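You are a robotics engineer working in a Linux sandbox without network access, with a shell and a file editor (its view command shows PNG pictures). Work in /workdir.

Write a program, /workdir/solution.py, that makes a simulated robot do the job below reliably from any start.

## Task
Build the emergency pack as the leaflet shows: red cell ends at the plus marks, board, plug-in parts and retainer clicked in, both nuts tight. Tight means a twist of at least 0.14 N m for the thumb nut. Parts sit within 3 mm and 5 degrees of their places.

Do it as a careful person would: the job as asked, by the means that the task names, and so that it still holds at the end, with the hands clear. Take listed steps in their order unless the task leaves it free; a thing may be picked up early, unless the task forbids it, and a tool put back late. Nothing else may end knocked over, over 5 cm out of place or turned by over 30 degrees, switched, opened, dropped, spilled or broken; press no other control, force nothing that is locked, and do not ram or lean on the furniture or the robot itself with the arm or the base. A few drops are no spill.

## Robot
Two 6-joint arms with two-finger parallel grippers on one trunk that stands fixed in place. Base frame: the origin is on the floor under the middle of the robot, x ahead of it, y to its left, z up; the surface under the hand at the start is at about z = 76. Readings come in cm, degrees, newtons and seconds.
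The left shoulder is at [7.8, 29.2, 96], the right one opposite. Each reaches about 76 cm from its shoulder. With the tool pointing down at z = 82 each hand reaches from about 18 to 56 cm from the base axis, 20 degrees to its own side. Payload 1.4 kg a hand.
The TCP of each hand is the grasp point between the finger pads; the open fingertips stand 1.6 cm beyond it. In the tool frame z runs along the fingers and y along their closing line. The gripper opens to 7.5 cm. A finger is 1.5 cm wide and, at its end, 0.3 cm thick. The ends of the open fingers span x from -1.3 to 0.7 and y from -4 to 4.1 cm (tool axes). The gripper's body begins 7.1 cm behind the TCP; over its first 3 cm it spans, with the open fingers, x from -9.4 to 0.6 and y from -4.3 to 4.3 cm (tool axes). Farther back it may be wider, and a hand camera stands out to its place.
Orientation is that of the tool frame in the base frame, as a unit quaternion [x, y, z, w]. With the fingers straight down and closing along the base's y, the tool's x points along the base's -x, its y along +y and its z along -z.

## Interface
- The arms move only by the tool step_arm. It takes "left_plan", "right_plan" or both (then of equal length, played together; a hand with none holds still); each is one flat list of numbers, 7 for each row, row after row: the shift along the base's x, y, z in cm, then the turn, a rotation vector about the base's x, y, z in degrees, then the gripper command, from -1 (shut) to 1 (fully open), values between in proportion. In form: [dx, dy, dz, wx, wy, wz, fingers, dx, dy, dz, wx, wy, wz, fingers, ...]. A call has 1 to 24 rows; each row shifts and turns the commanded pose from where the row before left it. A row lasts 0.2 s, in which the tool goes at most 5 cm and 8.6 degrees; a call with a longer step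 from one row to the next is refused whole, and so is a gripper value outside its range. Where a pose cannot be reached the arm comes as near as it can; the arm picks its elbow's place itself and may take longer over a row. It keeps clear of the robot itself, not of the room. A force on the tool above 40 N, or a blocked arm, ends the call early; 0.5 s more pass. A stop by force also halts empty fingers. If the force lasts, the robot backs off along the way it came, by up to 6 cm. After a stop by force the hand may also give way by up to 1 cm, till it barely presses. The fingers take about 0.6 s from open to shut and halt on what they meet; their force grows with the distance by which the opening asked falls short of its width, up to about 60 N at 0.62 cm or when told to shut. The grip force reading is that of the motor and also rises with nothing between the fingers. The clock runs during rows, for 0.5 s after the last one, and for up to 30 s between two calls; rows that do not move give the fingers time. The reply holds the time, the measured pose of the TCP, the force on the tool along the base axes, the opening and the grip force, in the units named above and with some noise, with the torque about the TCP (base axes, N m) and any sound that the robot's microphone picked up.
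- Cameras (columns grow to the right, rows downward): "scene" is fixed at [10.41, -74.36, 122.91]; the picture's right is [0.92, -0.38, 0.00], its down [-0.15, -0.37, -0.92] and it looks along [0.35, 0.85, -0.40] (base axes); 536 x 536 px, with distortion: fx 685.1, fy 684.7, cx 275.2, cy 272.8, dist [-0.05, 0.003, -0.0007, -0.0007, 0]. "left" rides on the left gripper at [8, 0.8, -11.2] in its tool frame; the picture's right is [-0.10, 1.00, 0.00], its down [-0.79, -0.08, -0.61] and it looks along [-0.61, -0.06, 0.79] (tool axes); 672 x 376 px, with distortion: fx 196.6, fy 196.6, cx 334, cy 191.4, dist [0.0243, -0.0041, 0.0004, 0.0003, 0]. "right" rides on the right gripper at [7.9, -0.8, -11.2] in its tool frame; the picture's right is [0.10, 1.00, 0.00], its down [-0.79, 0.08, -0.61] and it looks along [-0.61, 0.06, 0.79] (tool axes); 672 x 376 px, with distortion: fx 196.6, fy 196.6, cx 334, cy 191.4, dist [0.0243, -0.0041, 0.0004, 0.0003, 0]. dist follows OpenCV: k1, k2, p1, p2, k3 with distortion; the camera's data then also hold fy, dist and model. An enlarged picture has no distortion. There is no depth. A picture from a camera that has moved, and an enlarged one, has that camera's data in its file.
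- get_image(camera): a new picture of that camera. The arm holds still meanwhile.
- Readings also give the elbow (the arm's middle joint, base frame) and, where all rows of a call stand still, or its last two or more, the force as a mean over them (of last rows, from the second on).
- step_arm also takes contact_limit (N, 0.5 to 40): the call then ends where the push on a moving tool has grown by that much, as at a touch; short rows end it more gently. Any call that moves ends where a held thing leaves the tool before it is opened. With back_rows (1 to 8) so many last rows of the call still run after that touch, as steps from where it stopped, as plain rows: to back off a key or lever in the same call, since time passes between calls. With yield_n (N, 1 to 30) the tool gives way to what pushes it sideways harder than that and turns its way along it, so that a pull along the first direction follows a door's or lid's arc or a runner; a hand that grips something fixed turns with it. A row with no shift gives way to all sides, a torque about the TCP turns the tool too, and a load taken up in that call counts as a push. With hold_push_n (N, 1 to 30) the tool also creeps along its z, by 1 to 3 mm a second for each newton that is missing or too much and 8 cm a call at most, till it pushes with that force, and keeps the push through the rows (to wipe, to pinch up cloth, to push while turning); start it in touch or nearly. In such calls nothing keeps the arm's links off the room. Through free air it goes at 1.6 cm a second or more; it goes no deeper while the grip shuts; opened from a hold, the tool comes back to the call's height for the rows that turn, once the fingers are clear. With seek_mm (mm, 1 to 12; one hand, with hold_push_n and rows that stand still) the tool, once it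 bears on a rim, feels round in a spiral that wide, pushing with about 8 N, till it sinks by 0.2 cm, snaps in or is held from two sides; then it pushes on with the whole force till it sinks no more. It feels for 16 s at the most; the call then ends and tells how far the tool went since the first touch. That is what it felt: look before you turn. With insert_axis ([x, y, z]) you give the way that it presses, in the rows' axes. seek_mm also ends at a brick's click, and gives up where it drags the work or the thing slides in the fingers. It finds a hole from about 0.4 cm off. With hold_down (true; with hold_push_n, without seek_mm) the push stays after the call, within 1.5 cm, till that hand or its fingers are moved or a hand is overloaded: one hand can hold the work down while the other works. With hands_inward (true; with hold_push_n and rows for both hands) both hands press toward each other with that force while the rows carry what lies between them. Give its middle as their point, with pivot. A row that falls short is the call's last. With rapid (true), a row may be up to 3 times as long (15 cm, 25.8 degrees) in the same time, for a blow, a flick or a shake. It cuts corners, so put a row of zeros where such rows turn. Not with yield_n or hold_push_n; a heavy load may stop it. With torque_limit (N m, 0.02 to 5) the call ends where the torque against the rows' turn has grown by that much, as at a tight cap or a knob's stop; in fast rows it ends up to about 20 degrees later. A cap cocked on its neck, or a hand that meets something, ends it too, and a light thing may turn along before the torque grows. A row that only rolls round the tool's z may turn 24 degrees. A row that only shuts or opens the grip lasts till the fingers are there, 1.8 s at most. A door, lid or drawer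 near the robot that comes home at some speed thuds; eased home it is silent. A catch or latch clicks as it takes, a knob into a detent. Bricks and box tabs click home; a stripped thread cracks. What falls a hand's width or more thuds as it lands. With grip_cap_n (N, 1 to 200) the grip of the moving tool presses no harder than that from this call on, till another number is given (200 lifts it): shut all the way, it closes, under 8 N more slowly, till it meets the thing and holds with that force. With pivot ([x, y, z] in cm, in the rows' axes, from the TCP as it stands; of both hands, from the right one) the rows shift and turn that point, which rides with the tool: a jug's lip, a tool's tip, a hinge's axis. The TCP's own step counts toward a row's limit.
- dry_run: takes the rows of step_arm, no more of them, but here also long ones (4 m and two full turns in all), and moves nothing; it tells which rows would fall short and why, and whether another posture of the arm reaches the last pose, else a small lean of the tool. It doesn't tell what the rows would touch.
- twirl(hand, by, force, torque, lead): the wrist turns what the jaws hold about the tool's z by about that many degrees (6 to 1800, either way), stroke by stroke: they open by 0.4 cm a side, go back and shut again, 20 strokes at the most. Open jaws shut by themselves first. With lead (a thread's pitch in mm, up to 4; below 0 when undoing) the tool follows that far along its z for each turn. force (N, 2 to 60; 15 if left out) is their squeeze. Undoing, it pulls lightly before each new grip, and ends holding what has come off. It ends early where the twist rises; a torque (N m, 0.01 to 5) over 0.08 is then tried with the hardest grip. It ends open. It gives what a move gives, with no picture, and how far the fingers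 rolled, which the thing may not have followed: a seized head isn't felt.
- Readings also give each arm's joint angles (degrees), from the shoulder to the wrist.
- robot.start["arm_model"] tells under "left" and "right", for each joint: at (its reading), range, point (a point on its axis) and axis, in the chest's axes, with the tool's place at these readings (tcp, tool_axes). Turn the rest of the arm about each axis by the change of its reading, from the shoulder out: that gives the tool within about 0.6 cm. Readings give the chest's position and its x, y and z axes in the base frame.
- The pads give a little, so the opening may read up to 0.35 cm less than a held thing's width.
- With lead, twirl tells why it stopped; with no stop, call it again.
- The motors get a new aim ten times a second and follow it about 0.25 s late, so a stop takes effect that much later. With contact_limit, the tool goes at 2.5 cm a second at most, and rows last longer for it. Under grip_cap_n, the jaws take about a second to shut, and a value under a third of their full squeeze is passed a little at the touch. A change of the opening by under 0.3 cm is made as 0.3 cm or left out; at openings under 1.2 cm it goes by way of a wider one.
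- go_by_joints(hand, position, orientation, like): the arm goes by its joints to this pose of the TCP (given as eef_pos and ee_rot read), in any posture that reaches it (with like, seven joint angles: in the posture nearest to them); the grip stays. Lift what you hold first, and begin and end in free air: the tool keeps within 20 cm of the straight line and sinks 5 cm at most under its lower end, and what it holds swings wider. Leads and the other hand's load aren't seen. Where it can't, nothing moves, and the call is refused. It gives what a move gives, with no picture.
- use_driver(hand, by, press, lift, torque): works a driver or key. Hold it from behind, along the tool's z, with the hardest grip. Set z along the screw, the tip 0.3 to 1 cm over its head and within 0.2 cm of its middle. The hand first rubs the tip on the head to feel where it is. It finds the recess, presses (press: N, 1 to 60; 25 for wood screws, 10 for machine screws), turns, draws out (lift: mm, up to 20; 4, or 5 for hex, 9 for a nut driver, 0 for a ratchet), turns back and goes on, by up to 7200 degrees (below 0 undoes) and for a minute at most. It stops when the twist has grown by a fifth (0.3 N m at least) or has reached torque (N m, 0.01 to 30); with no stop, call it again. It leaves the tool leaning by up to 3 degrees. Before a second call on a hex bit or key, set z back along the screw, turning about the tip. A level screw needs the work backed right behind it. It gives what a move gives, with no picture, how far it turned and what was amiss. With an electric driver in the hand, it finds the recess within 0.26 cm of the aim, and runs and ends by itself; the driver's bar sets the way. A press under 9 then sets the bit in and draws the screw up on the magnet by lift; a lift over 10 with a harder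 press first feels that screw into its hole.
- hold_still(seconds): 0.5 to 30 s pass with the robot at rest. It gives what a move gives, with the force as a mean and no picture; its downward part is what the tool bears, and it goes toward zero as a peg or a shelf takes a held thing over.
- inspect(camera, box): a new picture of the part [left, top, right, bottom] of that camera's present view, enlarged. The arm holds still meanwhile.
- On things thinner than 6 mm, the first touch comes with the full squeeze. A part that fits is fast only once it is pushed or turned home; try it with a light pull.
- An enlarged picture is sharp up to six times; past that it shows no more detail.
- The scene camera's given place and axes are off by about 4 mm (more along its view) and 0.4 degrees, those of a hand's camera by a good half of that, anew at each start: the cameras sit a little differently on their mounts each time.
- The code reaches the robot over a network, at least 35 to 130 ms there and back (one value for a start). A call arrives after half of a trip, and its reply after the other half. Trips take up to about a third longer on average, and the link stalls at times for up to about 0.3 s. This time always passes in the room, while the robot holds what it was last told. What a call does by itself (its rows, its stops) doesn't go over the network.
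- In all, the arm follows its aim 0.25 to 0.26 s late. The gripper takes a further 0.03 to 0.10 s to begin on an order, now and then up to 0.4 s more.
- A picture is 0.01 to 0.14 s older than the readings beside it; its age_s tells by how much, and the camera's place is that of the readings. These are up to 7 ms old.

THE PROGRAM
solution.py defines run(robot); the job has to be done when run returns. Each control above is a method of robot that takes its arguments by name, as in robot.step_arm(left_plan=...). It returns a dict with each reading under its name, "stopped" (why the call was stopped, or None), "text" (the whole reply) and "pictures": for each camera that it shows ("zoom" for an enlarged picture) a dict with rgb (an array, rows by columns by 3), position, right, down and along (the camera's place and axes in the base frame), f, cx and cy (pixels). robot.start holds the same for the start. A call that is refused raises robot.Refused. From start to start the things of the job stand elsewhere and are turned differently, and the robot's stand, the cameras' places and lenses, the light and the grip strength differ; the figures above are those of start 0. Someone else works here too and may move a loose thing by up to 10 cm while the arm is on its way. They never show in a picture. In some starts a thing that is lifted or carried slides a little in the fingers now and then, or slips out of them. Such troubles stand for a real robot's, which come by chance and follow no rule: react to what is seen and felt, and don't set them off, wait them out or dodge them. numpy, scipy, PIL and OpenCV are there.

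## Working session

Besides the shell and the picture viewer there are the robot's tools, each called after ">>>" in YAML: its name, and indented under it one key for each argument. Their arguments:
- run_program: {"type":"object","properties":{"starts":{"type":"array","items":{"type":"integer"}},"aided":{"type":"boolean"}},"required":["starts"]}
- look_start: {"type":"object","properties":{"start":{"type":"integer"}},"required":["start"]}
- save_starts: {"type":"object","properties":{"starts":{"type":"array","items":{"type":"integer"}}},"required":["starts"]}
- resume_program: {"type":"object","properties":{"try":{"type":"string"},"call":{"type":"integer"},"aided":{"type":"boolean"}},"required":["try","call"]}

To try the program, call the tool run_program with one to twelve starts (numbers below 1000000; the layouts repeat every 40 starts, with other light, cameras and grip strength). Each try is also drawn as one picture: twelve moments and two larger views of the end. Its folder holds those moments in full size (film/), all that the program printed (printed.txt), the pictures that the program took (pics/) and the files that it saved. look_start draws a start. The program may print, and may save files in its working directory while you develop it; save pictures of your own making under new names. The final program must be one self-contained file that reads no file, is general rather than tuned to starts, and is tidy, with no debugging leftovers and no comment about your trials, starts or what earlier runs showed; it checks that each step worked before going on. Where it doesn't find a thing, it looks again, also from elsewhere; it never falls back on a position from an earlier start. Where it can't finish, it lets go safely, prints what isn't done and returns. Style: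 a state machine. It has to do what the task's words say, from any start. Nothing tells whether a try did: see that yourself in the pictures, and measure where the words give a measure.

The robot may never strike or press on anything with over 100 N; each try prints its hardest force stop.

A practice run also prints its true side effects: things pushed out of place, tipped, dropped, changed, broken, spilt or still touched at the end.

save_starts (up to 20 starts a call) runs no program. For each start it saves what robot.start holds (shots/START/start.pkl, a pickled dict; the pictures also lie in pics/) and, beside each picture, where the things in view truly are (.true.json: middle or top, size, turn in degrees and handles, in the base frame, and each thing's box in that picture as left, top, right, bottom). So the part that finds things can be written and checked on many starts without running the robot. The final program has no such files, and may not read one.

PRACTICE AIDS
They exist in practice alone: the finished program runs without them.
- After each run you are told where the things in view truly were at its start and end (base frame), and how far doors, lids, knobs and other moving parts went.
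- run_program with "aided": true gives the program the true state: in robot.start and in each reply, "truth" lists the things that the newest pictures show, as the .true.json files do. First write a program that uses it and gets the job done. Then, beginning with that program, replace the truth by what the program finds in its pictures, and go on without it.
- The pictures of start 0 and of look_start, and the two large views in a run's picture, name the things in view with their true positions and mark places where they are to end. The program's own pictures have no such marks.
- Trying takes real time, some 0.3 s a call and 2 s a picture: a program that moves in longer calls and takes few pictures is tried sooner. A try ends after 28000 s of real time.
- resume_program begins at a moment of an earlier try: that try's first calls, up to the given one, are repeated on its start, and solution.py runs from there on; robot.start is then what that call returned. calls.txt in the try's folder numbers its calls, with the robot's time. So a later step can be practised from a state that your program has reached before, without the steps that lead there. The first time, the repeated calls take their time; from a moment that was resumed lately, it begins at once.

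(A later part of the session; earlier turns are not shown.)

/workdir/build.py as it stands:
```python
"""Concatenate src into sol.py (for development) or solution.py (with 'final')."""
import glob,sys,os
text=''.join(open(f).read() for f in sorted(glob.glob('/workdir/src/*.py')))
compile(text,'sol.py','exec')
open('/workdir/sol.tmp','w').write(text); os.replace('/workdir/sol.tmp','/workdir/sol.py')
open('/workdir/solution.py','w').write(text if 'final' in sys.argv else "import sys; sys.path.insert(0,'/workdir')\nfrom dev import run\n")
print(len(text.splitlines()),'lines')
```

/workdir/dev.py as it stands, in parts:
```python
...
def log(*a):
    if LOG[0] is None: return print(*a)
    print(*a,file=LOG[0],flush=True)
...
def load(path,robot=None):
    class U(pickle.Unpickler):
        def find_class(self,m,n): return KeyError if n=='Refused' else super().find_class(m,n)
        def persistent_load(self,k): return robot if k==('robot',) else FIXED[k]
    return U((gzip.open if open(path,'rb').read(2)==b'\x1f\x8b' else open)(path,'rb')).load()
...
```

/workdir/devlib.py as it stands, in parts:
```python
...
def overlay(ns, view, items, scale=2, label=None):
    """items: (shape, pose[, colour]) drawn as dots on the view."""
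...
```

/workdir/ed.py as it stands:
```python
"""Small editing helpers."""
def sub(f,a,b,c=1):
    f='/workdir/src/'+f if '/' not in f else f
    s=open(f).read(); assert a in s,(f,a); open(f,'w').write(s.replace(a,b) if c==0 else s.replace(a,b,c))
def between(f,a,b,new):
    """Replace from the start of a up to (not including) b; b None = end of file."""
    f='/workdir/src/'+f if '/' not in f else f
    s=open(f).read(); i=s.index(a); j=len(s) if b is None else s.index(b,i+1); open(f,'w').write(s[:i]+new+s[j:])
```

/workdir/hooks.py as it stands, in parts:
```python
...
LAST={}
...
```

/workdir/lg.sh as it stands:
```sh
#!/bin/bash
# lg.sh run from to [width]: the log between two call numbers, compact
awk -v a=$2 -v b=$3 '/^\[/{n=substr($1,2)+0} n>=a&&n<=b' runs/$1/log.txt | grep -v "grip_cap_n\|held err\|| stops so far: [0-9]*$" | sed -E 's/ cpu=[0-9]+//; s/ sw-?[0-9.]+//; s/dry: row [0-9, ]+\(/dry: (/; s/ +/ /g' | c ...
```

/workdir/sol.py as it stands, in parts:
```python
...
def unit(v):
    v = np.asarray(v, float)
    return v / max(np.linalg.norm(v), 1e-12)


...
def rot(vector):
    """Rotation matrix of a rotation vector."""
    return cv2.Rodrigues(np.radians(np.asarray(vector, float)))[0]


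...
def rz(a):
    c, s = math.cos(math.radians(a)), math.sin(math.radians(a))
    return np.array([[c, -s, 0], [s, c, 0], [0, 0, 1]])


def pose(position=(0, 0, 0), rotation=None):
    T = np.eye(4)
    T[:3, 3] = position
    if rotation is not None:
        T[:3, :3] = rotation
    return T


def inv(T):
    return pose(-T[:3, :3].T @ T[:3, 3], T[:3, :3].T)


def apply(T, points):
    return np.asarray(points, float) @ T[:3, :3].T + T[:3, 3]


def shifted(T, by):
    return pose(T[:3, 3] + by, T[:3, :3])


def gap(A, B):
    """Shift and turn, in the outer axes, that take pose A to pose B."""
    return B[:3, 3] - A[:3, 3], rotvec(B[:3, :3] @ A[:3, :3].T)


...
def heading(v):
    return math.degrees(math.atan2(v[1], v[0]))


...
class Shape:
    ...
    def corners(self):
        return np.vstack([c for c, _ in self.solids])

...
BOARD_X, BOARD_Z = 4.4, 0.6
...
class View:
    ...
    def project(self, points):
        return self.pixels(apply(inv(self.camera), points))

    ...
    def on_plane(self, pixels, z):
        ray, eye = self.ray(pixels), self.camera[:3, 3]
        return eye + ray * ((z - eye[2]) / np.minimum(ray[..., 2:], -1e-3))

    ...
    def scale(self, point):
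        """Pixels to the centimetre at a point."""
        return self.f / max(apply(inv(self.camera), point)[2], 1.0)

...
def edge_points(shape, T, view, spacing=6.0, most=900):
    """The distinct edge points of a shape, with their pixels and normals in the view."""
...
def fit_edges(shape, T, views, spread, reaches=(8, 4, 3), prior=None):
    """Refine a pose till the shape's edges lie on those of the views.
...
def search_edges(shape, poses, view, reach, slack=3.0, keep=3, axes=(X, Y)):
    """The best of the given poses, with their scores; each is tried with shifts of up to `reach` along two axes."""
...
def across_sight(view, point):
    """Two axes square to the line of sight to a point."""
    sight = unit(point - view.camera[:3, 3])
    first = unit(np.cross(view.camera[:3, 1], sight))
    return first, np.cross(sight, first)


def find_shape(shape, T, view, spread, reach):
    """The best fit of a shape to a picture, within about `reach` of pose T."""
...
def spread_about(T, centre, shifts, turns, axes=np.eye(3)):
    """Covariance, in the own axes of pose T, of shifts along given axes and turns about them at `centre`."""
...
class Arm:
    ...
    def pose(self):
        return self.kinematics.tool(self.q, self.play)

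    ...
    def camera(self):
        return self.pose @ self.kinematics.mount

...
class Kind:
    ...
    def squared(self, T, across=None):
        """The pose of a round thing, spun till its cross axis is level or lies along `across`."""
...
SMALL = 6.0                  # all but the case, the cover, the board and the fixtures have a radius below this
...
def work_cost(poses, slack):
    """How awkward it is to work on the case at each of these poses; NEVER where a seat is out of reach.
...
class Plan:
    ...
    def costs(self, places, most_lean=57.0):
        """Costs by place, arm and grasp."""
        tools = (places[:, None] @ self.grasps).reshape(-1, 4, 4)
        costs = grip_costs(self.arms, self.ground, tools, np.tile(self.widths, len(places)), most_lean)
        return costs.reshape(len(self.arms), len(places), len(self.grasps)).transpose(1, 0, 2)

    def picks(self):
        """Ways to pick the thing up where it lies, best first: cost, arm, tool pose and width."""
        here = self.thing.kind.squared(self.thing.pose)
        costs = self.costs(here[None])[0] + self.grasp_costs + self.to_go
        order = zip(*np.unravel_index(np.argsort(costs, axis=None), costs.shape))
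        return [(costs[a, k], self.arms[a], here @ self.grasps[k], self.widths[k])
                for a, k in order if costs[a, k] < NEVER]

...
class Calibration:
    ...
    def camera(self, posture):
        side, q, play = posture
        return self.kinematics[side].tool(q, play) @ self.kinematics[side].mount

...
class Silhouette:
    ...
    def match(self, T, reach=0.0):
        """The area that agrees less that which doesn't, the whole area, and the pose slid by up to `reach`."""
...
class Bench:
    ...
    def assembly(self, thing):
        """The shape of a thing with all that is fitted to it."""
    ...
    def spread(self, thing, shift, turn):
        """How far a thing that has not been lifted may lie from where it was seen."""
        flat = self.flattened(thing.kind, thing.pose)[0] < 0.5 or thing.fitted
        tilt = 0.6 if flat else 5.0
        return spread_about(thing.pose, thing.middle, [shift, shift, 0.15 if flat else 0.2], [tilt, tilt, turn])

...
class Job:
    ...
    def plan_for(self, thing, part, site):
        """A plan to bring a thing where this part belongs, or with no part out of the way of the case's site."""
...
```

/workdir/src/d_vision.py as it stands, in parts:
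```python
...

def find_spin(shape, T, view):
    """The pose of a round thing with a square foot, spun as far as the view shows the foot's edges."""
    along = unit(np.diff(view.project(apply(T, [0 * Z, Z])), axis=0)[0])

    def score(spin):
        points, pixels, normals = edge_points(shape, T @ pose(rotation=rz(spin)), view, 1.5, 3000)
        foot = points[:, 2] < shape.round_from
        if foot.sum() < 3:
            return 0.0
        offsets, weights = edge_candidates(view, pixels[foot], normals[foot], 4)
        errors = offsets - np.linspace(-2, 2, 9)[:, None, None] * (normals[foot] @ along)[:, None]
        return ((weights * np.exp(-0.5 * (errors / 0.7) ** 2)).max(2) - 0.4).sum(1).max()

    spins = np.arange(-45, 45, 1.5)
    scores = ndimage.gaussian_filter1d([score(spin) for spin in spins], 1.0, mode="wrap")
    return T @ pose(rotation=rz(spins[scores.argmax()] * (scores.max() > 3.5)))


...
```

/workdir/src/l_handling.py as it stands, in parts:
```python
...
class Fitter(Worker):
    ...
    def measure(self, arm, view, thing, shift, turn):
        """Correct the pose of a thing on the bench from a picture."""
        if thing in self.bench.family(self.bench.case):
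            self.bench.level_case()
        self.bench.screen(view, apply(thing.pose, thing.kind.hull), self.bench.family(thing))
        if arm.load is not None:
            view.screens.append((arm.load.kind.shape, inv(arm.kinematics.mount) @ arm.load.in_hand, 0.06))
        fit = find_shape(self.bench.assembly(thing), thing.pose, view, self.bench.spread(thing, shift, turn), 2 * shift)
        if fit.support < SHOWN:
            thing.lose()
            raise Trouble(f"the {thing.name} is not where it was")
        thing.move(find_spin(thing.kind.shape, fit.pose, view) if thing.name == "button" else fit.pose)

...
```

```bash
cd /workdir && cat > tmp/c4.py <<'EOF'
from dev import *
out=[]
for s,n in ((12,121),(15,132),(17,131),(19,125),(56,140),(91,126),(86,121),(13,202)):
    view,items=load(glob.glob(f'runs/033_start{s}/dbg/{n:03d}_*.pkl')[0]); shape,T=items[0]
    t0=time.time()
    at=view.on_plane(view.centre,77.0); a=apply(inv(T),at); sight=unit(at-view.camera[:3,3])
    starts=search_edges(shape,[shifted(T,d*sight) for d in np.arange(-2,2.1,0.5)],view,2.0,4.0,4,across_sight(view,at))
    fits=[fit_edges(shape,U,[view],spread_about(U,at,0.4,[1,1,2]),(12,8,4,3)) for _,U in starts]
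    fit=max(fits,key=lambda f:f.support)
    print(s,n,view.posture[0],'scores',np.array([x for x,_ in starts]),'sup',np.array([f.support for f in fits]),'shift at view',apply(fit.pose,a)-at,'turn',gap(T,fit.pose)[1],'z0',round(T[2,3],2),round(time.time()-t0,1))
    out.append(devlib.overlay(vars(sol),view,[(shape,fit.pose)],1,f'{n} {fit.support:.2f}'))
out.append(out[0]*0)
cv2.imwrite('tmp/m.jpg',np.vstack([np.hstack([cv2.resize(o,None,fx=.8,fy=.8) for o in out[k:k+3]]) for k in (0,3,6)]))
EOF
./py tmp/c4.py
```

```text
12 121 right scores [0.69 0.68 0.66 0.65] sup [0.54 0.55 0.49 0.49] shift at view [ 0.39  1.21 -0.66] turn [-0.27 -2.48 -0.25] z0 76.14 1.1
15 132 left scores [0.79 0.76 0.69 0.69] sup [0.65 0.62 0.59 0.57] shift at view [ 1.14  0.92 -1.02] turn [ 0.04 -0.99  0.15] z0 76.18 0.8
17 131 left scores [0.69 0.69 0.69 0.69] sup [0.45 0.44 0.47 0.37] shift at view [-0.01  1.52 -0.03] turn [-0.05  0.03 -0.01] z0 76.04 0.8
19 125 right scores [0.76 0.76 0.65 0.6 ] sup [0.64 0.65 0.47 0.4 ] shift at view [ 0.67  0.77 -0.48] turn [ 0.13 -1.5   0.01] z0 75.87 0.9
56 140 right scores [0.71 0.68 0.67 0.66] sup [0.45 0.46 0.41 0.42] shift at view [-0.88 -0.56  0.95] turn [-0.43 -0.51 -0.37] z0 75.93 0.8
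91 126 right scores [0.87 0.8  0.78 0.72] sup [0.73 0.52 0.6  0.38] shift at view [-0.49 -0.34  0.53] turn [-0.45 -0.03 -0.42] z0 76.14 1.0
86 121 left scores [0.82 0.8  0.77 0.68] sup [0.71 0.68 0.46 0.44] shift at view [-0.01 -0.1  -0.75] turn [ 0.   -0.44  0.45] z0 76.64 0.8
13 202 right scores [0.85 0.85 0.83 0.82] sup [0.63 0.63 0.63 0.63] shift at view [-0.31 -1.42  1.12] turn [ 0.58 -0.76 -0.39] z0 76.52 0.5
```

View /workdir/tmp/m.jpg

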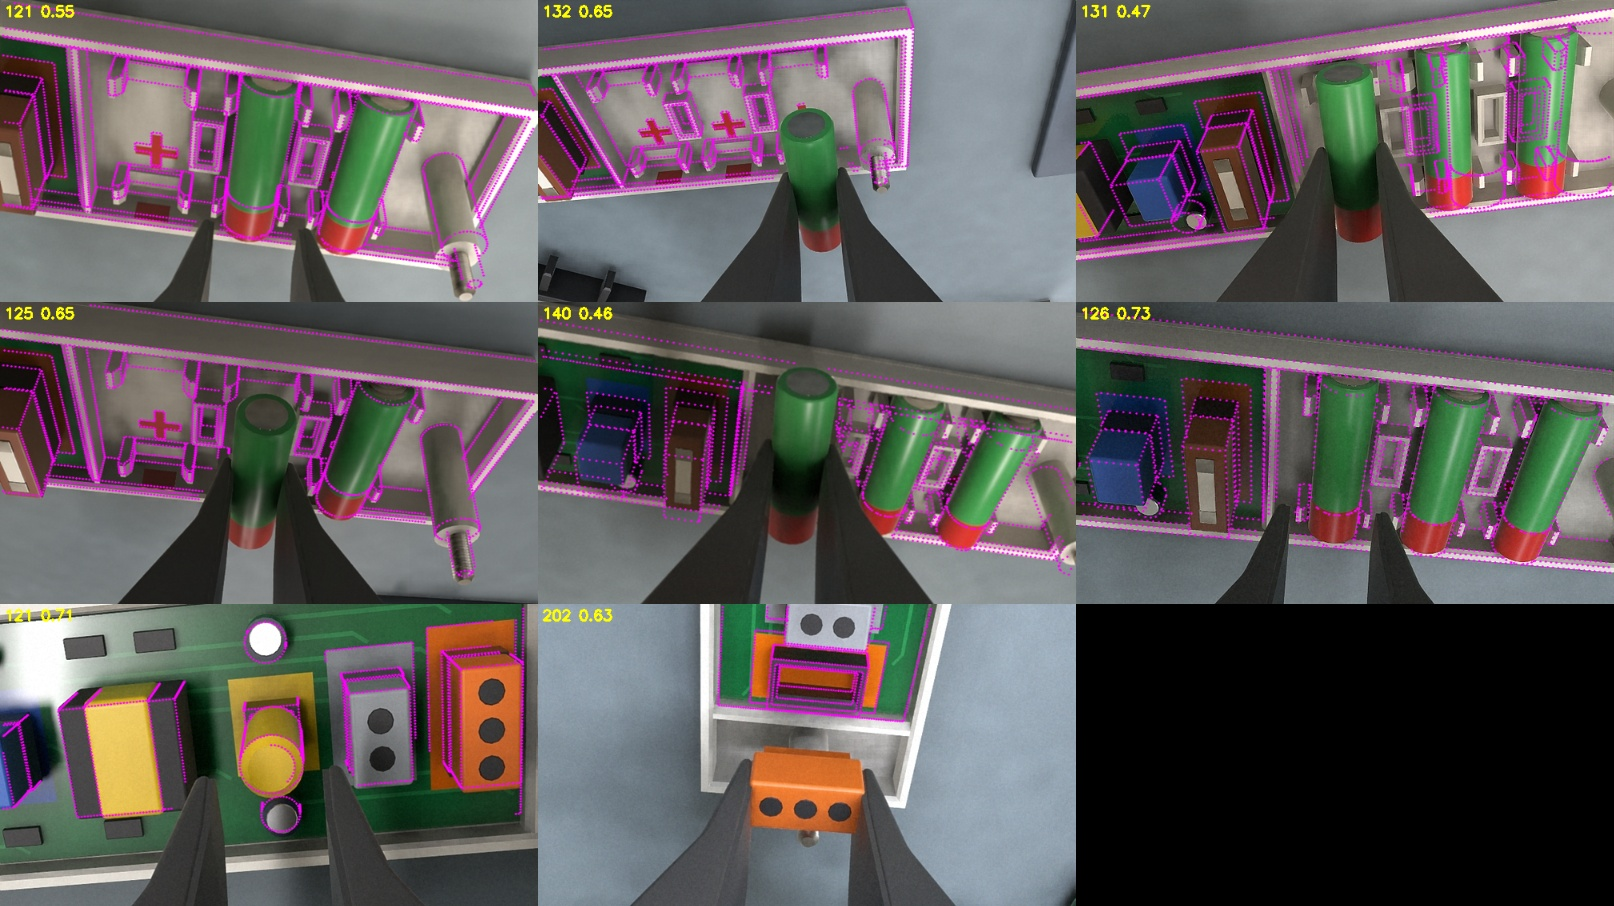

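```bash
cd /workdir && cat > tmp/c5.py <<'EOF'
from dev import *
def widefit(shape,T,view):
    at=view.on_plane(view.centre,77.0); sight=unit(at-view.camera[:3,3])
    fit=fit_edges(shape,T,[view],spread_about(T,at,0.6,[3,3,3]),(8,8,4,3))
    if fit.support<0.72:
        starts=search_edges(shape,[shifted(T,d*sight) for d in np.arange(-2,2.1,0.5)],view,2.0,4.0,3,across_sight(view,at))
        fit=max([fit]+[fit_edges(shape,U,[view],spread_about(U,at,0.6,[3,3,3]),(16,12,12,8,8,4,3)) for _,U in starts],key=lambda f:f.support)
    return fit,at
if __name__=='__main__':
  R=[]
  for s in sys.argv[1:]:
    for f in sorted(glob.glob(f'runs/033_start{s}/dbg/*_case.pkl')+glob.glob(f'runs/033_start{s}/dbg/*_board.pkl')):
        if 'held' in f or 'seat' in f: continue
        view,items=load(f); shape,T=items[0]; n=int(os.path.basename(f)[:3])
        if n<40 or n>150 or view.f<250: continue
        fit,at=widefit(shape,T,view); a=apply(inv(fit.pose),at)
        z0=76+(BOARD_Z if 'board' in f else 0)
        R.append((s,n,view.posture[0],fit.support,apply(fit.pose,a*[1,1,0])[2]-z0,fit.pose[:2,2]*57.3,view.posture[1],view.posture[2]))
        print(s,n,view.posture[0][0],f'{fit.support:.2f} dz {R[-1][4]:5.2f} tilt',R[-1][5].round(1),'q',view.posture[1].round(),flush=True)
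EOF
(./py tmp/c5.py 12 19 > tmp/o1.txt &  ./py tmp/c5.py 17 56 15 > tmp/o2.txt; wait); awk '{k=$1 $3 $(NF-5)} k!=p{print} {p=k}' tmp/o1.txt tmp/o2.txt | sed -E 's/ +/ /g' | head -110
```

```text
12 40 r 0.83 dz -0.05 tilt [0.3 0.3] q [40. 58. 59. 65. 87. 37.]
12 49 r 0.85 dz -0.23 tilt [0.4 0. ] q [ 52. 59. 51. 68. 91. -42.]
12 51 r 0.80 dz -0.22 tilt [ 0.3 -0. ] q [ 51. 60. 53. 65. 91. -42.]
12 63 l 0.91 dz 0.03 tilt [0.1 0.1] q [ 42. 42. 83. 54. 87. -52.]
12 77 l 0.91 dz 0.05 tilt [0.3 0. ] q [ 52. 70. 30. 80. 88. -43.]
12 91 l 0.91 dz -0.01 tilt [0.3 0.1] q [ 49. 55. 57. 63. 85. -46.]
12 102 l 0.91 dz 0.01 tilt [0.3 0.3] q [ 48. 55. 58. 66. 87. -46.]
12 110 r 0.83 dz -0.11 tilt [0.1 0.2] q [ 58. 64. 42. 57. 112. 53.]
12 112 r 0.83 dz -0.15 tilt [0.1 0.3] q [ 59. 65. 44. 54. 112. 53.]
12 118 r 0.76 dz -0.14 tilt [-1.5 0.3] q [ 54. 65. 39. 64. 103. 50.]
12 120 r 0.71 dz -0.27 tilt [-2.4 0.5] q [ 55. 64. 45. 58. 105. 49.]
12 121 r 0.54 dz -0.50 tilt [-3.8 0.9] q [ 54. 67. 36. 66. 103. 48.]
12 122 r 0.75 dz -0.18 tilt [0.6 0.1] q [34. 55. 51. 67. 69. 9.]
12 123 l 0.82 dz 0.09 tilt [ 0. -0.] q [22. 34. 95. 37. 69. 32.]
12 130 r 0.80 dz -0.08 tilt [-0.1 0.1] q [50. 64. 42. 67. 97. 47.]
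12 144 l 0.80 dz 0.15 tilt [-0.2 -0.2] q [26. 36. 92. 51. 87. 23.]
19 40 r 0.88 dz -0.52 tilt [-0. 0.4] q [-18. 29. 108. 40. 90. 71.]
19 43 r 0.84 dz 0.01 tilt [0.2 0.1] q [ 49. 58. 49. 70. 90. -43.]
19 54 r 0.83 dz -0.09 tilt [ 0.8 -0. ] q [ 50. 57. 53. 61. 86. -42.]
19 56 r 0.76 dz -0.13 tilt [ 0.4 -0.1] q [ 49. 56. 60. 55. 84. -43.]
19 57 r 0.75 dz -0.10 tilt [ 0.3 -0.2] q [ 50. 59. 50. 64. 87. -42.]
19 65 l 0.90 dz 0.01 tilt [ 0.2 -0. ] q [ 39. 42. 82. 56. 91. -50.]
19 79 r 0.87 dz -0.10 tilt [ 0.2 -0.4] q [ 43. 44. 79. 53. 88. -50.]
19 82 r 0.84 dz -0.08 tilt [ 0.2 -0.1] q [ 42. 43. 80. 52. 88. -50.]
19 93 r 0.87 dz -0.08 tilt [ 0.2 -0.1] q [ 45. 46. 74. 55. 88. -48.]
19 104 l 0.91 dz -0.00 tilt [0.4 0.4] q [ 46. 54. 59. 67. 90. -43.]
19 115 l 0.81 dz 0.12 tilt [-0.1 -0.2] q [20. 37. 93. 51. 90. 20.]
19 123 r 0.78 dz -0.24 tilt [-1.2 -0.3] q [ 56. 69. 33. 63. 107. 51.]
19 125 r 0.68 dz -0.52 tilt [-2.1 -0.3] q [ 55. 70. 36. 59. 107. 50.]
19 126 l 0.79 dz 0.12 tilt [-0.7 0.3] q [ 37. 36. 90. 41. 84. -23.]
19 127 l 0.81 dz 0.10 tilt [-0. 0.] q [ 45. 51. 63. 68. 117. 37.]
19 129 r 0.80 dz -0.03 tilt [ 0. -0.1] q [ 55. 71. 29. 66. 106. 51.]
19 131 r 0.76 dz -0.04 tilt [0.1 0. ] q [ 56. 68. 37. 58. 106. 51.]
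19 132 r 0.79 dz -0.05 tilt [0.1 0.1] q [ 55. 69. 31. 64. 106. 52.]
19 137 r 0.78 dz -0.08 tilt [-0. -0.1] q [ 52. 63. 43. 60. 102. 49.]
17 46 r 0.83 dz -0.06 tilt [ 0.1 -0.1] q [ 52. 62. 44. 58. 80. -37.]
17 49 r 0.77 dz -0.09 tilt [-0.2 -0.1] q [ 51. 65. 39. 61. 80. -37.]
17 60 l 0.85 dz -0.06 tilt [0. 0.1] q [ 31. 36. 93. 53. 90. -59.]
17 62 l 0.90 dz -0.11 tilt [-0.1 -0.1] q [ 32. 38. 94. 49. 89. -59.]
17 71 l 0.90 dz -0.09 tilt [-0. 0.] q [ 43. 51. 66. 63. 87. -46.]
17 82 r 0.80 dz -0.07 tilt [ 0.2 -0.5] q [ 49. 57. 54. 64. 88. -41.]
17 96 l 0.92 dz -0.03 tilt [0.1 0.4] q [ 40. 45. 76. 59. 89. -50.]
17 107 l 0.81 dz 0.06 tilt [0. 0.] q [11. 37. 94. 52. 89. 11.]
17 118 l 0.80 dz -0.00 tilt [-0.2 0. ] q [15. 38. 93. 51. 89. 14.]
17 129 l 0.58 dz -1.14 tilt [ 0.3 -0.4] q [19. 39. 89. 54. 89. 17.]
17 132 r 0.74 dz 0.29 tilt [0.3 0.2] q [ 48. 14. 72. 69. 85. -102.]
17 133 r 0.77 dz 0.07 tilt [-0.3 0.1] q [48. 40. 83. 28. 95. 68.]
17 135 l 0.82 dz 0.04 tilt [-0.4 -0. ] q [19. 39. 90. 53. 89. 18.]
56 48 l 0.84 dz -0.14 tilt [ 0. -0.] q [ 53. 53. 62. 63. 87. -37.]
56 59 l 0.90 dz -0.12 tilt [-0. 0.1] q [ 52. 47. 72. 58. 88. -37.]
56 82 l 0.85 dz -0.15 tilt [ 0.2 -0.2] q [54. 58. 51. 61. 97. 54.]
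56 96 l 0.87 dz -0.11 tilt [-0. 0.2] q [ 56. 61. 45. 67. 85. -34.]
56 114 r 0.80 dz -0.09 tilt [ 0.3 -0.6] q [ 33. 27. 107. 46. 85. -58.]
56 116 r 0.77 dz -0.12 tilt [ 0.1 -0.5] q [ 32. 28. 109. 42. 83. -59.]
56 117 r 0.78 dz -0.12 tilt [ 0.3 -0. ] q [ 33. 27. 108. 45. 85. -58.]
56 122 r 0.80 dz 0.01 tilt [-0.1 -0.1] q [47. 63. 47. 72. 88. 46.]
56 130 r 0.76 dz 0.08 tilt [-0.3 -0.2] q [43. 64. 46. 77. 84. 41.]
56 138 r 0.61 dz 0.62 tilt [-2. 0.] q [45. 44. 80. 52. 95. 42.]
56 140 r 0.52 dz 1.12 tilt [-4.3 0.5] q [46. 44. 84. 49. 94. 40.]
56 141 l 0.73 dz 0.03 tilt [-0.3 -0.1] q [41. 43. 67. 67. 87. 67.]
56 142 l 0.74 dz -0.04 tilt [ 0. -0.1] q [21. 44. 83. 53. 51. 52.]
56 144 r 0.77 dz -0.02 tilt [-0.1 -0.1] q [45. 43. 82. 50. 96. 44.]
56 147 r 0.74 dz -0.02 tilt [-0.1 -0. ] q [44. 45. 79. 53. 94. 43.]
15 41 r 0.84 dz 0.10 tilt [ 0.3 -0. ] q [ 45. 63. 47. 55. 81. -32.]
15 62 l 0.88 dz -0.08 tilt [0.4 0.4] q [ 33. 44. 78. 56. 88. -71.]
15 76 l 0.87 dz -0.12 tilt [0.3 0. ] q [19. 38. 91. 50. 87. 94.]
15 96 l 0.89 dz -0.15 tilt [0.5 0.1] q [39. 51. 65. 55. 95. 25.]
15 110 r 0.81 dz -0.11 tilt [ 0.3 -0.3] q [ 45. 63. 42. 69. 88. -35.]
15 112 r 0.82 dz -0.08 tilt [ 0.3 -0. ] q [ 44. 62. 49. 63. 87. -35.]
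15 113 r 0.80 dz -0.06 tilt [ 0.4 -0.4] q [ 45. 66. 38. 72. 89. -34.]
15 121 l 0.92 dz -0.14 tilt [0.5 0.4] q [ 40. 51. 65. 63. 90. -63.]
15 132 l 0.65 dz -0.65 tilt [-2.4 -0.5] q [13. 33. 99. 33. 90. -1.]
15 133 r 0.74 dz -0.08 tilt [0.2 0.1] q [ 54. 36. 86. 33. 89. -92.]
15 134 r 0.77 dz -0.00 tilt [-0. 0.1] q [42. 45. 75. 31. 95. 67.]
15 136 l 0.81 dz 0.01 tilt [0.1 0.1] q [ 14. 32. 100. 32. 91. 0.]
15 138 l 0.82 dz 0.01 tilt [ 0.1 -0. ] q [ 13. 35. 101. 29. 91. -1.]
15 139 l 0.81 dz 0.04 tilt [0.2 0.2] q [14. 33. 99. 32. 91. -1.]
15 147 l 0.78 dz 0.02 tilt [-0.1 0.1] q [17. 49. 73. 59. 89. 3.]
```

```bash
cd /workdir && cat > tmp/c6.py <<'EOF'
from dev import *
def L(s,n):
    view,items=load(glob.glob(f'runs/033_start{s}/dbg/{n:03d}_*.pkl')[0]); return view,*items[0]
for s,ns,g in ((12,(113,118,120,121),130),(15,(132,),136),(17,(129,131),135),(19,(123,125),131),(56,(138,140),144)):
    G=L(s,g)[2]
    for n in ns:
        view,shape,T=L(s,n); at=view.on_plane(view.centre,77.0)
        fit=find_shape(shape,G,view,spread_about(G,at,[.3,.3,.15],[.6,.6,1]),0.8); a=apply(inv(fit.pose),at)
        print(s,n,f'{fit.support:.2f} from good; z {fit.pose[2,3]:.2f} tilt',fit.pose[:2,2]*57.3,'good moved',at-apply(G,a),'| logged fit off by',apply(T,a)-at,gap(fit.pose,T)[1],'f',round(view.f))
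EOF
./py tmp/c6.py; ./lg.sh 033_start15 1040 1107 110 | grep -v "push\|descend" | tail -22;  ./lg.sh 033_start17 985 1034 110 | grep -v "push\|descend" | tail -22
```

```text
12 113 0.82 from good; z 75.98 tilt [0.18 0.24] good moved [-0.01 -0.05 -0.01] | logged fit off by [ 0.03  0.01 -0.  ] [-0.   -0.24  0.02] f 799
12 118 0.81 from good; z 75.90 tilt [0.06 0.09] good moved [ 0.01 -0.04 -0.04] | logged fit off by [ 0.06  0.02 -0.06] [-0.34 -0.88 -0.09] f 621
12 120 0.80 from good; z 75.93 tilt [0.26 0.21] good moved [-0.01 -0.03 -0.03] | logged fit off by [-0.06  0.08  0.05] [-0.18 -0.85  0.1 ] f 696
12 121 0.80 from good; z 75.97 tilt [0.07 0.19] good moved [-0.03 -0.04  0.02] | logged fit off by [-0.39  0.25  0.33] [ 0.13 -0.79  0.59] f 794
15 132 0.83 from good; z 76.02 tilt [ 0.15 -0.06] good moved [-0.05 -0.14 -0.  ] | logged fit off by [0.13 0.51 0.26] [ 0.03 -0.44  0.18] f 613
17 129 0.80 from good; z 76.00 tilt [-0.25 -0.06] good moved [-0.03  0.02 -0.01] | logged fit off by [ 0.01 -0.12 -0.02] [-0.05  0.2  -0.18] f 631
17 131 0.80 from good; z 76.03 tilt [-0.28  0.04] good moved [0.06 0.03 0.01] | logged fit off by [ 0.01  0.35 -0.01] [ 0.14  0.34 -0.29] f 683
19 123 0.79 from good; z 75.95 tilt [0.08 0.01] good moved [-0.02 -0.   -0.01] | logged fit off by [ 0.37  0.02 -0.2 ] [-0.08 -0.88 -0.14] f 626
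19 125 0.77 from good; z 75.92 tilt [0.1  0.08] good moved [ 0.06 -0.12 -0.06] | logged fit off by [ 0.14  0.28 -0.09] [0.22 0.55 0.01] f 692
56 138 0.77 from good; z 75.94 tilt [-0.1  -0.08] good moved [ 0.02  0.02 -0.02] | logged fit off by [-0.87 -0.05  0.3 ] [ 0.04 -0.01  0.24] f 658
56 140 0.76 from good; z 75.97 tilt [-0.03 -0.05] good moved [ 0.03  0.01 -0.01] | logged fit off by [-0.93 -0.18 -0.03] [-0.08  0.06  0.2 ] f 734
[1051] t=1212 CHOOSE button
[1051] t=1212 PICK cell 1
 pick right cell 1 [ 40.17 -16.27 77.48] width 1.43 lean/y (0, 90) q [19. 41. 93. 45. 90. 20.]
 126 cell 1 s0.84 n159 moved [ 0.02 0.04 -0.06] [-0. -0.2 0.2]
 127 held_cell 1 s0.80 n97 moved [-0.07 0. -0.02] [-0.1 -1.1 0.5]
 -> True opening 1.33
[1070] t=1234 CARRY cell 1
 hover right [ 40.04 -10.01 78.04] lean/y (1, 90) q [27. 48. 84. 49. 90. 27.]
[1073] t=1237 SET_DOWN cell 1
 128 held_cell 1 s0.82 n101 moved [-0.01 0.01 0.03] [-0.1 0. -0.1]
[1085] t=1248 CHOOSE cell 1
[1085] t=1248 PICK cell 1
 pick left cell 1 [39.97 -9.98 76.72] width 1.43 lean/y (15, 90) q [ 50. 66. 47. 57. 101. 49.]
 129 cell 1 s0.83 n164 moved [ 0.02 -0.14 -0.14] [ 0. -0.3 0.8]
 130 held_cell 1 s0.76 n113 moved [-0.04 0. -0.01] [ 0.2 -1.2 -0.6]
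 -> True opening 1.3
[1104] t=1271 CARRY cell 1
 hover left [44.95 21.12 78.87] lean/y (14, 80) q [ 13. 36. 102. 28. 91. 2.]
[1107] t=1278 INSERT cell 1
 131 held_cell 1 s0.88 n77 moved [0. 0. 0.04] [0.1 0.7 0.3]
 132 case s0.41 n742 moved [-0.18 -0.33 0.18] [ 0.1 -0.3 0.2]
 TROUBLE the case is not where it was
[993] t=1128 CARRY cell 3
 hover right [29.99 1.89 78.01] lean/y (10, 180) q [ 54. 40. 97. 35. 84. -35.]
[996] t=1134 SET_DOWN cell 3
 125 held_cell 3 s0.84 n123 moved [-0.01 0.01 0.03] [ 0.1 -0.5 0.1]
[1012] t=1147 CHOOSE cell 3
[1012] t=1147 PICK cell 3
 pick left cell 3 [30.05 1.96 76.72] width 1.43 lean/y (0, 0) q [ 54. 41. 96. 43. 90. -36.]
 126 cell 3 s0.86 n160 moved [-0.27 -0.13 -0.05] [-0.3 -0. 0.1]
 127 held_cell 3 s0.80 n104 moved [0.05 0.03 0. ] [ 0. -0.9 -0.5]
 -> True opening 1.31
[1031] t=1169 CARRY cell 3
 hover left [40.14 16.32 78.97] lean/y (1, 89) q [20. 42. 92. 47. 90. 18.]
[1034] t=1175 INSERT cell 3
 128 held_cell 3 s0.89 n77 moved [-0.01 -0. 0.02] [0.1 0. 0. ]
 129 case s0.56 n980 moved [-0.1 -0.3 0.01] [ 0. -0. -0.1]
 130 held_cell 3 s0.82 n82 moved [ 0.01 -0. 0.01] [0. 0.2 0.2]
 131 case s0.50 n616 moved [0.09 0.14 0.05] [ 0.1 0.1 -0.1]
 TROUBLE the case is not where it was
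```

```bash
cd /workdir && cat > tmp/c7.py <<'EOF'
from dev import *
import re
def L(s,n):
    view,items=load(glob.glob(f'runs/033_start{s}/dbg/{n:03d}_*.pkl')[0]); return view,*items[0]
S=[]
for s,ns,g in ((12,(118,120,121),130),(15,(132,),136),(17,(129,131),135),(19,(123,125),131),(56,(138,140),144)):
    G=L(s,g)[2]
    for n in ns:
        view,shape,T=L(s,n); at=view.on_plane(view.centre,77.0)
        fit=find_shape(shape,G,view,spread_about(G,at,[.3,.3,.15],[.6,.6,1]),0.8); S.append(('bay',s,n,fit.pose,fit.support))
rng=np.random.default_rng(0); cand={}
for s in (12,13,15,17,18,19,56,86,91):
    state=''
    for line in open(f'runs/033_start{s}/log.txt'):
        if line.startswith('['): state=line.split(None,3)[3].strip()
        m=re.match(r'\s+(\d+) (case|board) s([\d.]+)',line)
        if m and float(m[3])>0.74:
            k='bay' if 'cell' in state or 'retainer' in state else 'cover' if 'cover' in state else 'nut' if 'nut' in state else m[2]
            cand.setdefault(k,[]).append((s,int(m[1]),float(m[3])))
for k,c in cand.items():
    for i in rng.permutation(len(c))[:12]:
        s,n,sup=c[i]; S.append((k,s,n,L(s,n)[2],sup))
pickle.dump(S,open('tmp/bench_case.pkl','wb')); print({k:len(c) for k,c in cand.items()},len(S))
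EOF
./py tmp/c7.py; cat > tmp/c8.py <<'EOF'
from dev import *
import importlib
exec(open('tmp/strat.py').read())
S=pickle.load(open('tmp/bench_case.pkl','rb')); names=sys.argv[1].split(','); part=int(sys.argv[2]); res={}
for i,(k,s,n,G,sup) in enumerate(S):
    if i%2!=part: continue
    view,items=load(glob.glob(f'runs/033_start{s}/dbg/{n:03d}_*.pkl')[0]); shape=items[0][0]
    at=view.on_plane(view.centre,77.0); a=apply(inv(G),at); rng=np.random.default_rng(i); mid=apply(G,shape.corners().mean(0))
    for size in (0.15,0.35,0.7):
        ang=rng.uniform(0,6.3); d=np.array([size*np.cos(ang),size*np.sin(ang),rng.normal()*0.12])
        T=pose(at+d,rot(rng.normal(size=3)*[0.25,0.25,0.4+size]))@pose(-at)@G
        for name in names:
            t0=time.process_time(); fit=globals()[name](shape,T,view,spread_about(T,mid,[0.3,0.3,0.15],[0.6,0.6,0.9]),0.6)
            e=view.project(apply(fit.pose,a))-view.project(at); e=np.linalg.norm(e)/view.scale(at); dz=abs(apply(fit.pose,a)[2]-at[2])
            res.setdefault((name,k,size),[]).append((e<0.06 and dz<0.15,fit.support-sup,time.process_time()-t0,fit.support))
pickle.dump(res,open(f'tmp/res{part}.pkl','wb'))
EOF
cat > tmp/c9.sh <<'EOF'
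./py tmp/c8.py $1 0 & ./py tmp/c8.py $1 1; wait
python3 - <<'E'
import pickle,numpy as np
R={}
for p in (0,1):
    for k,v in pickle.load(open(f'tmp/res{p}.pkl','rb')).items(): R.setdefault(k,[]).extend(v)
for name in dict.fromkeys(k[0] for k in R):
    print(name,' | '.join(k+' '+' '.join(f'{int(np.sum([x[0] for x in R[name,k,z]]))}' for z in (0.15,0.35,0.7))+f'/{len(R[name,k,0.15])}' for k in dict.fromkeys(k[1] for k in R)),'t %.2f'%np.mean([x[2] for k,v in R.items() if k[0]==name for x in v]),'wrong&accepted',sum(not x[0] and x[3]>0.52 for k,v in R.items() if k[0]==name for x in v))
E
EOF
cat > tmp/strat.py <<'EOF'
S0=sol._fs if hasattr(sol,'_fs') else _fs
def S1(shape,T,view,spread,reach):
    axes=across_sight(view,apply(T,shape.corners().mean(0)))
    slack=max(3.0,reach*view.scale(T[:3,3])/12)
    start=search_edges(shape,[T],view,reach,slack,1,axes)[0][1]
    fits=[fit_edges(shape,T,[view],spread,(9,6,4,3),T),fit_edges(shape,start,[view],spread,(4,4,3,3),T)]
    return max(fits,key=lambda f:f.support)
def S2(shape,T,view,spread,reach):
    start=search_edges(shape,[T],view,reach*1.3,3,1)[0][1]
    fits=[fit_edges(shape,T,[view],spread,(9,6,4,3),T),fit_edges(shape,start,[view],spread,(4,4,3,3),T)]
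    return max(fits,key=lambda f:f.support)
def S3(shape,T,view,spread,reach):
    start=search_edges(shape,[T],view,reach*1.3,3,1)[0][1]
    fits=[fit_edges(shape,start,[view],spread,(9,6,4,3),T),fit_edges(shape,start,[view],spread,(4,4,3,3),T)]
    return max(fits,key=lambda f:f.support)
EOF
bash tmp/c9.sh S0,S1,S2,S3
```

```text
{'board': 144, 'case': 25, 'bay': 85, 'cover': 28, 'nut': 54} 70Traceback (most recent call last):
  File "/workdir/tmp/c8.py", line 3, in <module>
    exec(open('tmp/strat.py').read())
    ~~~~^^^^^^^^^^^^^^^^^^^^^^^^^^^^^
  File "<string>", line 1, in <module>
NameError: name '_fs' is not defined
Traceback (most recent call last):
  File "/workdir/tmp/c8.py", line 3, in <module>
    exec(open('tmp/strat.py').read())
    ~~~~^^^^^^^^^^^^^^^^^^^^^^^^^^^^^
  File "<string>", line 1, in <module>
NameError: name '_fs' is not defined
Traceback (most recent call last):
  File "<stdin>", line 4, in <module>
FileNotFoundError: [Errno 2] No such file or directory: 'tmp/res0.pkl'
```

```bash
cd /workdir && sed -i '1s/.*/import dev; S0=dev._fs/' tmp/strat.py && time bash tmp/c9.sh S0,S1,S2,S3
```

```text
S0 bay 20 19 11/22 | board 11 11 9/12 | case 12 10 5/12 | cover 11 11 11/12 | nut 9 9 5/12 t 0.27 wrong&accepted 36
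S1 bay 20 18 7/22 | board 11 11 7/12 | case 12 10 4/12 | cover 11 11 10/12 | nut 8 10 2/12 t 0.21 wrong&accepted 42
S2 bay 20 18 17/22 | board 10 11 10/12 | case 12 9 6/12 | cover 11 12 10/12 | nut 8 10 9/12 t 0.22 wrong&accepted 33
S3 bay 20 20 19/22 | board 10 11 10/12 | case 11 9 9/12 | cover 11 12 11/12 | nut 9 9 11/12 t 0.21 wrong&accepted 27
real	1m40.689s
user	3m9.738s
sys	0m4.595s
```

```bash
cd /workdir && cat >> tmp/strat.py <<'EOF'
def sight_point(shape,T,view):
    return apply(T,edge_points(shape,T,view,8.0,200)[0].mean(0))
def climb(shape,T,view,spread,reach,turns,rounds,keep,schedules):
    best=fit_edges(shape,T,[view],spread,(4,4,3),T); U=T
    for k in range(rounds):
        c=sight_point(shape,U,view)
        starts=search_edges(shape,[pose(c,rz(a))@pose(-c)@U for a in turns],view,reach*1.3,3,keep)
        fit=max((fit_edges(shape,s,[view],spread,sch,T) for _,s in starts for sch in schedules),key=lambda f:f.support)
        gain=fit.support-best.support
        if gain>0: best=fit
        if gain<0.02 and k: break
        U=best.pose
    return best
def S4(*a): return climb(*a,(0,-1,1),1,2,((9,6,4,3),(4,4,3,3)))
def S5(*a): return climb(*a,(0,),3,1,((9,6,4,3),(4,4,3,3)))
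def S6(*a): return climb(*a,(0,-0.8,0.8,-1.6,1.6),1,1,((9,6,4,3),(5,4,4,3,3)))
def S7(*a): return climb(*a,(0,-0.8,0.8,-1.6,1.6),2,2,((6,4,4,3),))
EOF
time bash tmp/c9.sh S4,S5,S6,S7
```

```text
S4 bay 20 20 20/22 | board 10 11 10/12 | case 12 11 8/12 | cover 11 11 11/12 | nut 11 9 11/12 t 0.55 wrong&accepted 24
S5 bay 20 20 20/22 | board 11 11 11/12 | case 10 12 11/12 | cover 11 12 11/12 | nut 9 9 11/12 t 0.52 wrong&accepted 21
S6 bay 20 20 20/22 | board 10 11 10/12 | case 11 9 8/12 | cover 11 12 11/12 | nut 11 9 10/12 t 0.35 wrong&accepted 27
S7 bay 20 20 20/22 | board 11 11 11/12 | case 11 11 11/12 | cover 11 12 11/12 | nut 11 9 11/12 t 0.58 wrong&accepted 19
real	3m37.162s
user	6m51.701s
sys	0m10.703s
```

```bash
cd /workdir && python3 - <<'E'
import pickle,numpy as np
R={}
for p in (0,1):
    for k,v in pickle.load(open(f'tmp/res{p}.pkl','rb')).items(): R.setdefault(k,[]).extend(v)
for name in dict.fromkeys(k[0] for k in R):
    print(name,[ (k[1],k[2],round(x[1],2)) for k,v in R.items() if k[0]==name for x in v if x[1]<-0.04])
print([ (k[1],k[2],round(x[1],2)) for k,v in R.items() if k[0]=='S7' for x in v if not x[0]])
E
```

```text
S4 [('board', 0.15, -0.12), ('board', 0.7, -0.16), ('case', 0.7, -0.11), ('case', 0.7, -0.15), ('case', 0.7, -0.11)]
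S5 [('case', 0.15, -0.12), ('nut', 0.15, -0.05), ('nut', 0.7, -0.07)]
S6 [('bay', 0.35, -0.12), ('board', 0.15, -0.11), ('board', 0.7, -0.16), ('case', 0.15, -0.12), ('case', 0.35, -0.07), ('case', 0.35, -0.04), ('case', 0.35, -0.14), ('case', 0.7, -0.12), ('case', 0.7, -0.09), ('case', 0.7, -0.22), ('nut', 0.15, -0.07), ('nut', 0.7, -0.08)]
S7 [('board', 0.7, -0.07), ('case', 0.35, -0.15), ('nut', 0.15, -0.07), ('nut', 0.35, -0.05)]
[('bay', 0.15, 0.0), ('bay', 0.15, -0.0), ('bay', 0.35, 0.0), ('bay', 0.35, -0.01), ('bay', 0.7, 0.02), ('bay', 0.7, -0.0), ('board', 0.15, -0.0), ('board', 0.35, 0.0), ('board', 0.7, 0.0), ('case', 0.15, 0.04), ('case', 0.35, -0.15), ('case', 0.7, -0.02), ('cover', 0.15, -0.02), ('cover', 0.7, -0.02), ('nut', 0.15, 0.0), ('nut', 0.35, -0.0), ('nut', 0.35, 0.01), ('nut', 0.35, -0.05), ('nut', 0.7, -0.01)]
```

```bash
cd /workdir && cat > tmp/e.py <<'EOF'
from ed import *
sub('src/d_vision.py','''def find_spin(shape''','''def find_large_shape(shape, T, view, spread, reach=1.5):
    """The best fit of a large shape that lies flat: searched for repeatedly, as its many edges lead a fit astray."""
    best = fit_edges(shape, T, [view], spread, (4, 4, 3))
    for again in (False, True, True):
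        start = best.pose if again else T
        middle = view.on_plane(view.centre, start[2, 3] + 1)
        turned = [pose(middle, rz(angle)) @ pose(-middle) @ start for angle in (0, -0.8, 0.8, -1.6, 1.6)]
        fits = [fit_edges(shape, found, [view], spread, (6, 4, 4, 3), T)
                for _, found in search_edges(shape, turned, view, 0.6 if again else reach, keep=2)]
        before, best = best, max([best] + fits, key=lambda fit: fit.support)
        if again and best.support < before.support + 0.02:
            break
    return best


def find_spin(shape''')
sub('src/l_handling.py','''        fit = find_shape(self.bench.assembly(thing), thing.pose, view, self.bench.spread(thing, shift, turn), 2 * shift)
''','''        find = functools.partial(find_shape, reach=2 * shift) if thing.kind.radius < SMALL else find_large_shape
        fit = find(self.bench.assembly(thing), thing.pose, view, self.bench.spread(thing, shift, turn))
''')
EOF
PYTHONPATH=. python3 tmp/e.py && python3 build.py && cat >> hooks.py <<'EOF'
_fl=sol.find_large_shape
def _findl(shape,T,view,spread,*a):
    fit=_fl(shape,T,view,spread,*a); LAST['fit']=(shape,T,fit); LAST['view']=view; return fit
sol.find_large_shape=_findl
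EOF
cat >> tmp/strat.py <<'EOF'
def S8(shape,T,view,spread,reach): return sol.find_large_shape(shape,T,view,spread)
EOF
sed -i 's/(0.15,0.35,0.7)/(0.15,0.7,1.3)/' tmp/c8.py tmp/c9.sh; bash tmp/c9.sh S8;  python3 - <<'E'
import pickle,numpy as np
R={}
for p in (0,1):
    for k,v in pickle.load(open(f'tmp/res{p}.pkl','rb')).items(): R.setdefault(k,[]).extend(v)
for name in dict.fromkeys(k[0] for k in R):
    print(name,[ (k[1],k[2],round(x[1],2)) for k,v in R.items() if k[0]==name for x in v if x[1]<-0.04])
E
./lg.sh 033_start19 1480 1553 170 | tail -32
```

```text
2958 lines
S8 bay 20 20 20/22 | board 11 11 11/12 | case 11 10 10/12 | cover 11 11 8/12 | nut 10 10 9/12 t 0.60 wrong&accepted 26
S8 [('case', 1.3, -0.05), ('nut', 0.15, -0.05), ('nut', 1.3, -0.05), ('nut', 1.3, -0.42)]
[1526] t=1746 LOCATE nut 2
[1526] t=1746 CHOOSE nut 2
 TROUBLE there is no way to go on with the nut 2
[1526] t=1746 CHOOSE nut 2
[1526] t=1746 LOCATE nut 2
 examine [ 43.94 -22.19 76.65] ['nut 2']
 view 198 nut 0.87 s0.84 a0.85 d0 | nut 0.85 s0.82 a0.78 d7 | nut 0.60 s0.57 a0.87 d178 | nut 0.58 s0.55 a0.88 d173
 view 199 nut 0.78 s0.65 a0.80 d0 | nut 0.76 s0.65 a0.80 d0
 found nut 2 [ 43.91 -22.24 76.65] up [ 0. -0. 1.] yaw x/y 0 90 err [-0.69 -0.34 0.05] (true yaw 165.0 tilt 0)
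[1534] t=1757 LOCATE nut 2
[1534] t=1757 CHOOSE nut 2
 TROUBLE there is no way to go on with the nut 2
[1534] t=1757 CHOOSE nut 2
[1534] t=1757 LOCATE nut 2
 examine [ 43.91 -22.24 76.65] ['nut 2']
 view 200 nut 0.87 s0.84 a0.86 d0 | nut 0.87 s0.84 a0.87 d6 | nut 0.61 s0.57 a0.87 d179 | nut 0.60 s0.56 a0.88 d173
 view 201 nut 0.83 s0.75 a0.85 d0 | nut 0.80 s0.69 a0.83 d5
 found nut 2 [ 43.91 -22.24 76.65] up [-0. 0. 1.] yaw x/y 0 90 err [-0.69 -0.34 0.05] (true yaw 165.0 tilt 0)
[1542] t=1768 LOCATE nut 2
[1542] t=1768 CHOOSE nut 2
 TROUBLE there is no way to go on with the nut 2
[1542] t=1768 CHOOSE nut 2
[1542] t=1768 LOCATE nut 2
 examine [ 43.91 -22.24 76.65] ['nut 2']
 view 202 nut 0.87 s0.84 a0.86 d0 | nut 0.86 s0.82 a0.86 d2 | nut 0.62 s0.58 a0.87 d179 | nut 0.60 s0.56 a0.87 d179
 view 203 nut 0.80 s0.71 a0.83 d0 | nut 0.79 s0.67 a0.83 d2
 found nut 2 [ 43.92 -22.22 76.65] up [0. 0. 1.] yaw x/y 0 90 err [-0.68 -0.32 0.05] (true yaw 165.0 tilt 0)
[1550] t=1779 LOCATE nut 2
[1550] t=1779 CHOOSE nut 2
[1550] t=1779 GIVE_UP nut 2
[1550] t=1779 FINISH nut 2
END calls 1553 t=1783 real=2357
```

```bash
cd /workdir && cat > tmp/p2.py <<'EOF'
from dev import *
def state(run,n,name='CHOOSE'):
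    return load(f'runs/{run}/st/{n:04d}_{name}.pkl')[0]
def explain(job,name):
    b=job.bench; part=b.things[name]; site=b.case.pose
    print(name,'at',part.middle,'up',part.pose[2,:3],'case',site[:3,3],round(heading(site[:,0])),'work',work_cost(site[None],0.5))
    plan=job.plan_for(part,part,site)
    print(' goal arms',[a.side for a in plan.goal_arms],'goal',plan.goals[0][:3,3],'goal cost',plan.costs(plan.goals,plan.goal_lean).min((0,2)),'places',len(plan.places),'best between',plan.between.min((0,2)))
    here=part.kind.squared(part.pose); print(' here',plan.costs(here[None])[0].min(1),'to_go',plan.to_go.min(1),'picks',len(plan.picks()))
    return plan
if __name__=='__main__':
  for run,n,name in (('033_start19',1507,'nut 2'),('033_start86',1546,'nut 2'),('033_start17',1620,'nut 2'),('033_start56',803,'mains'),('033_start13',1097,'mains'),('033_start18',1294,'mains'),('033_start14',467,'fuse'),('033_start15',1892,'cover')):
    job=state(run,n); print(run)
    try: plan=explain(job,name)
    except Exception as e: print(' err',repr(e))
EOF
./py tmp/p2.py
```

```text
033_start19
 err TypeError("'NoneType' object is not subscriptable")
033_start86
 err TypeError("'NoneType' object is not subscriptable")
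033_start17
 err TypeError("'NoneType' object is not subscriptable")
033_start56
 err TypeError("'NoneType' object is not subscriptable")
033_start13
 err TypeError("'NoneType' object is not subscriptable")
033_start18
 err TypeError("'NoneType' object is not subscriptable")
033_start14
 err TypeError("'NoneType' object is not subscriptable")
033_start15
 err TypeError("'NoneType' object is not subscriptable")
```

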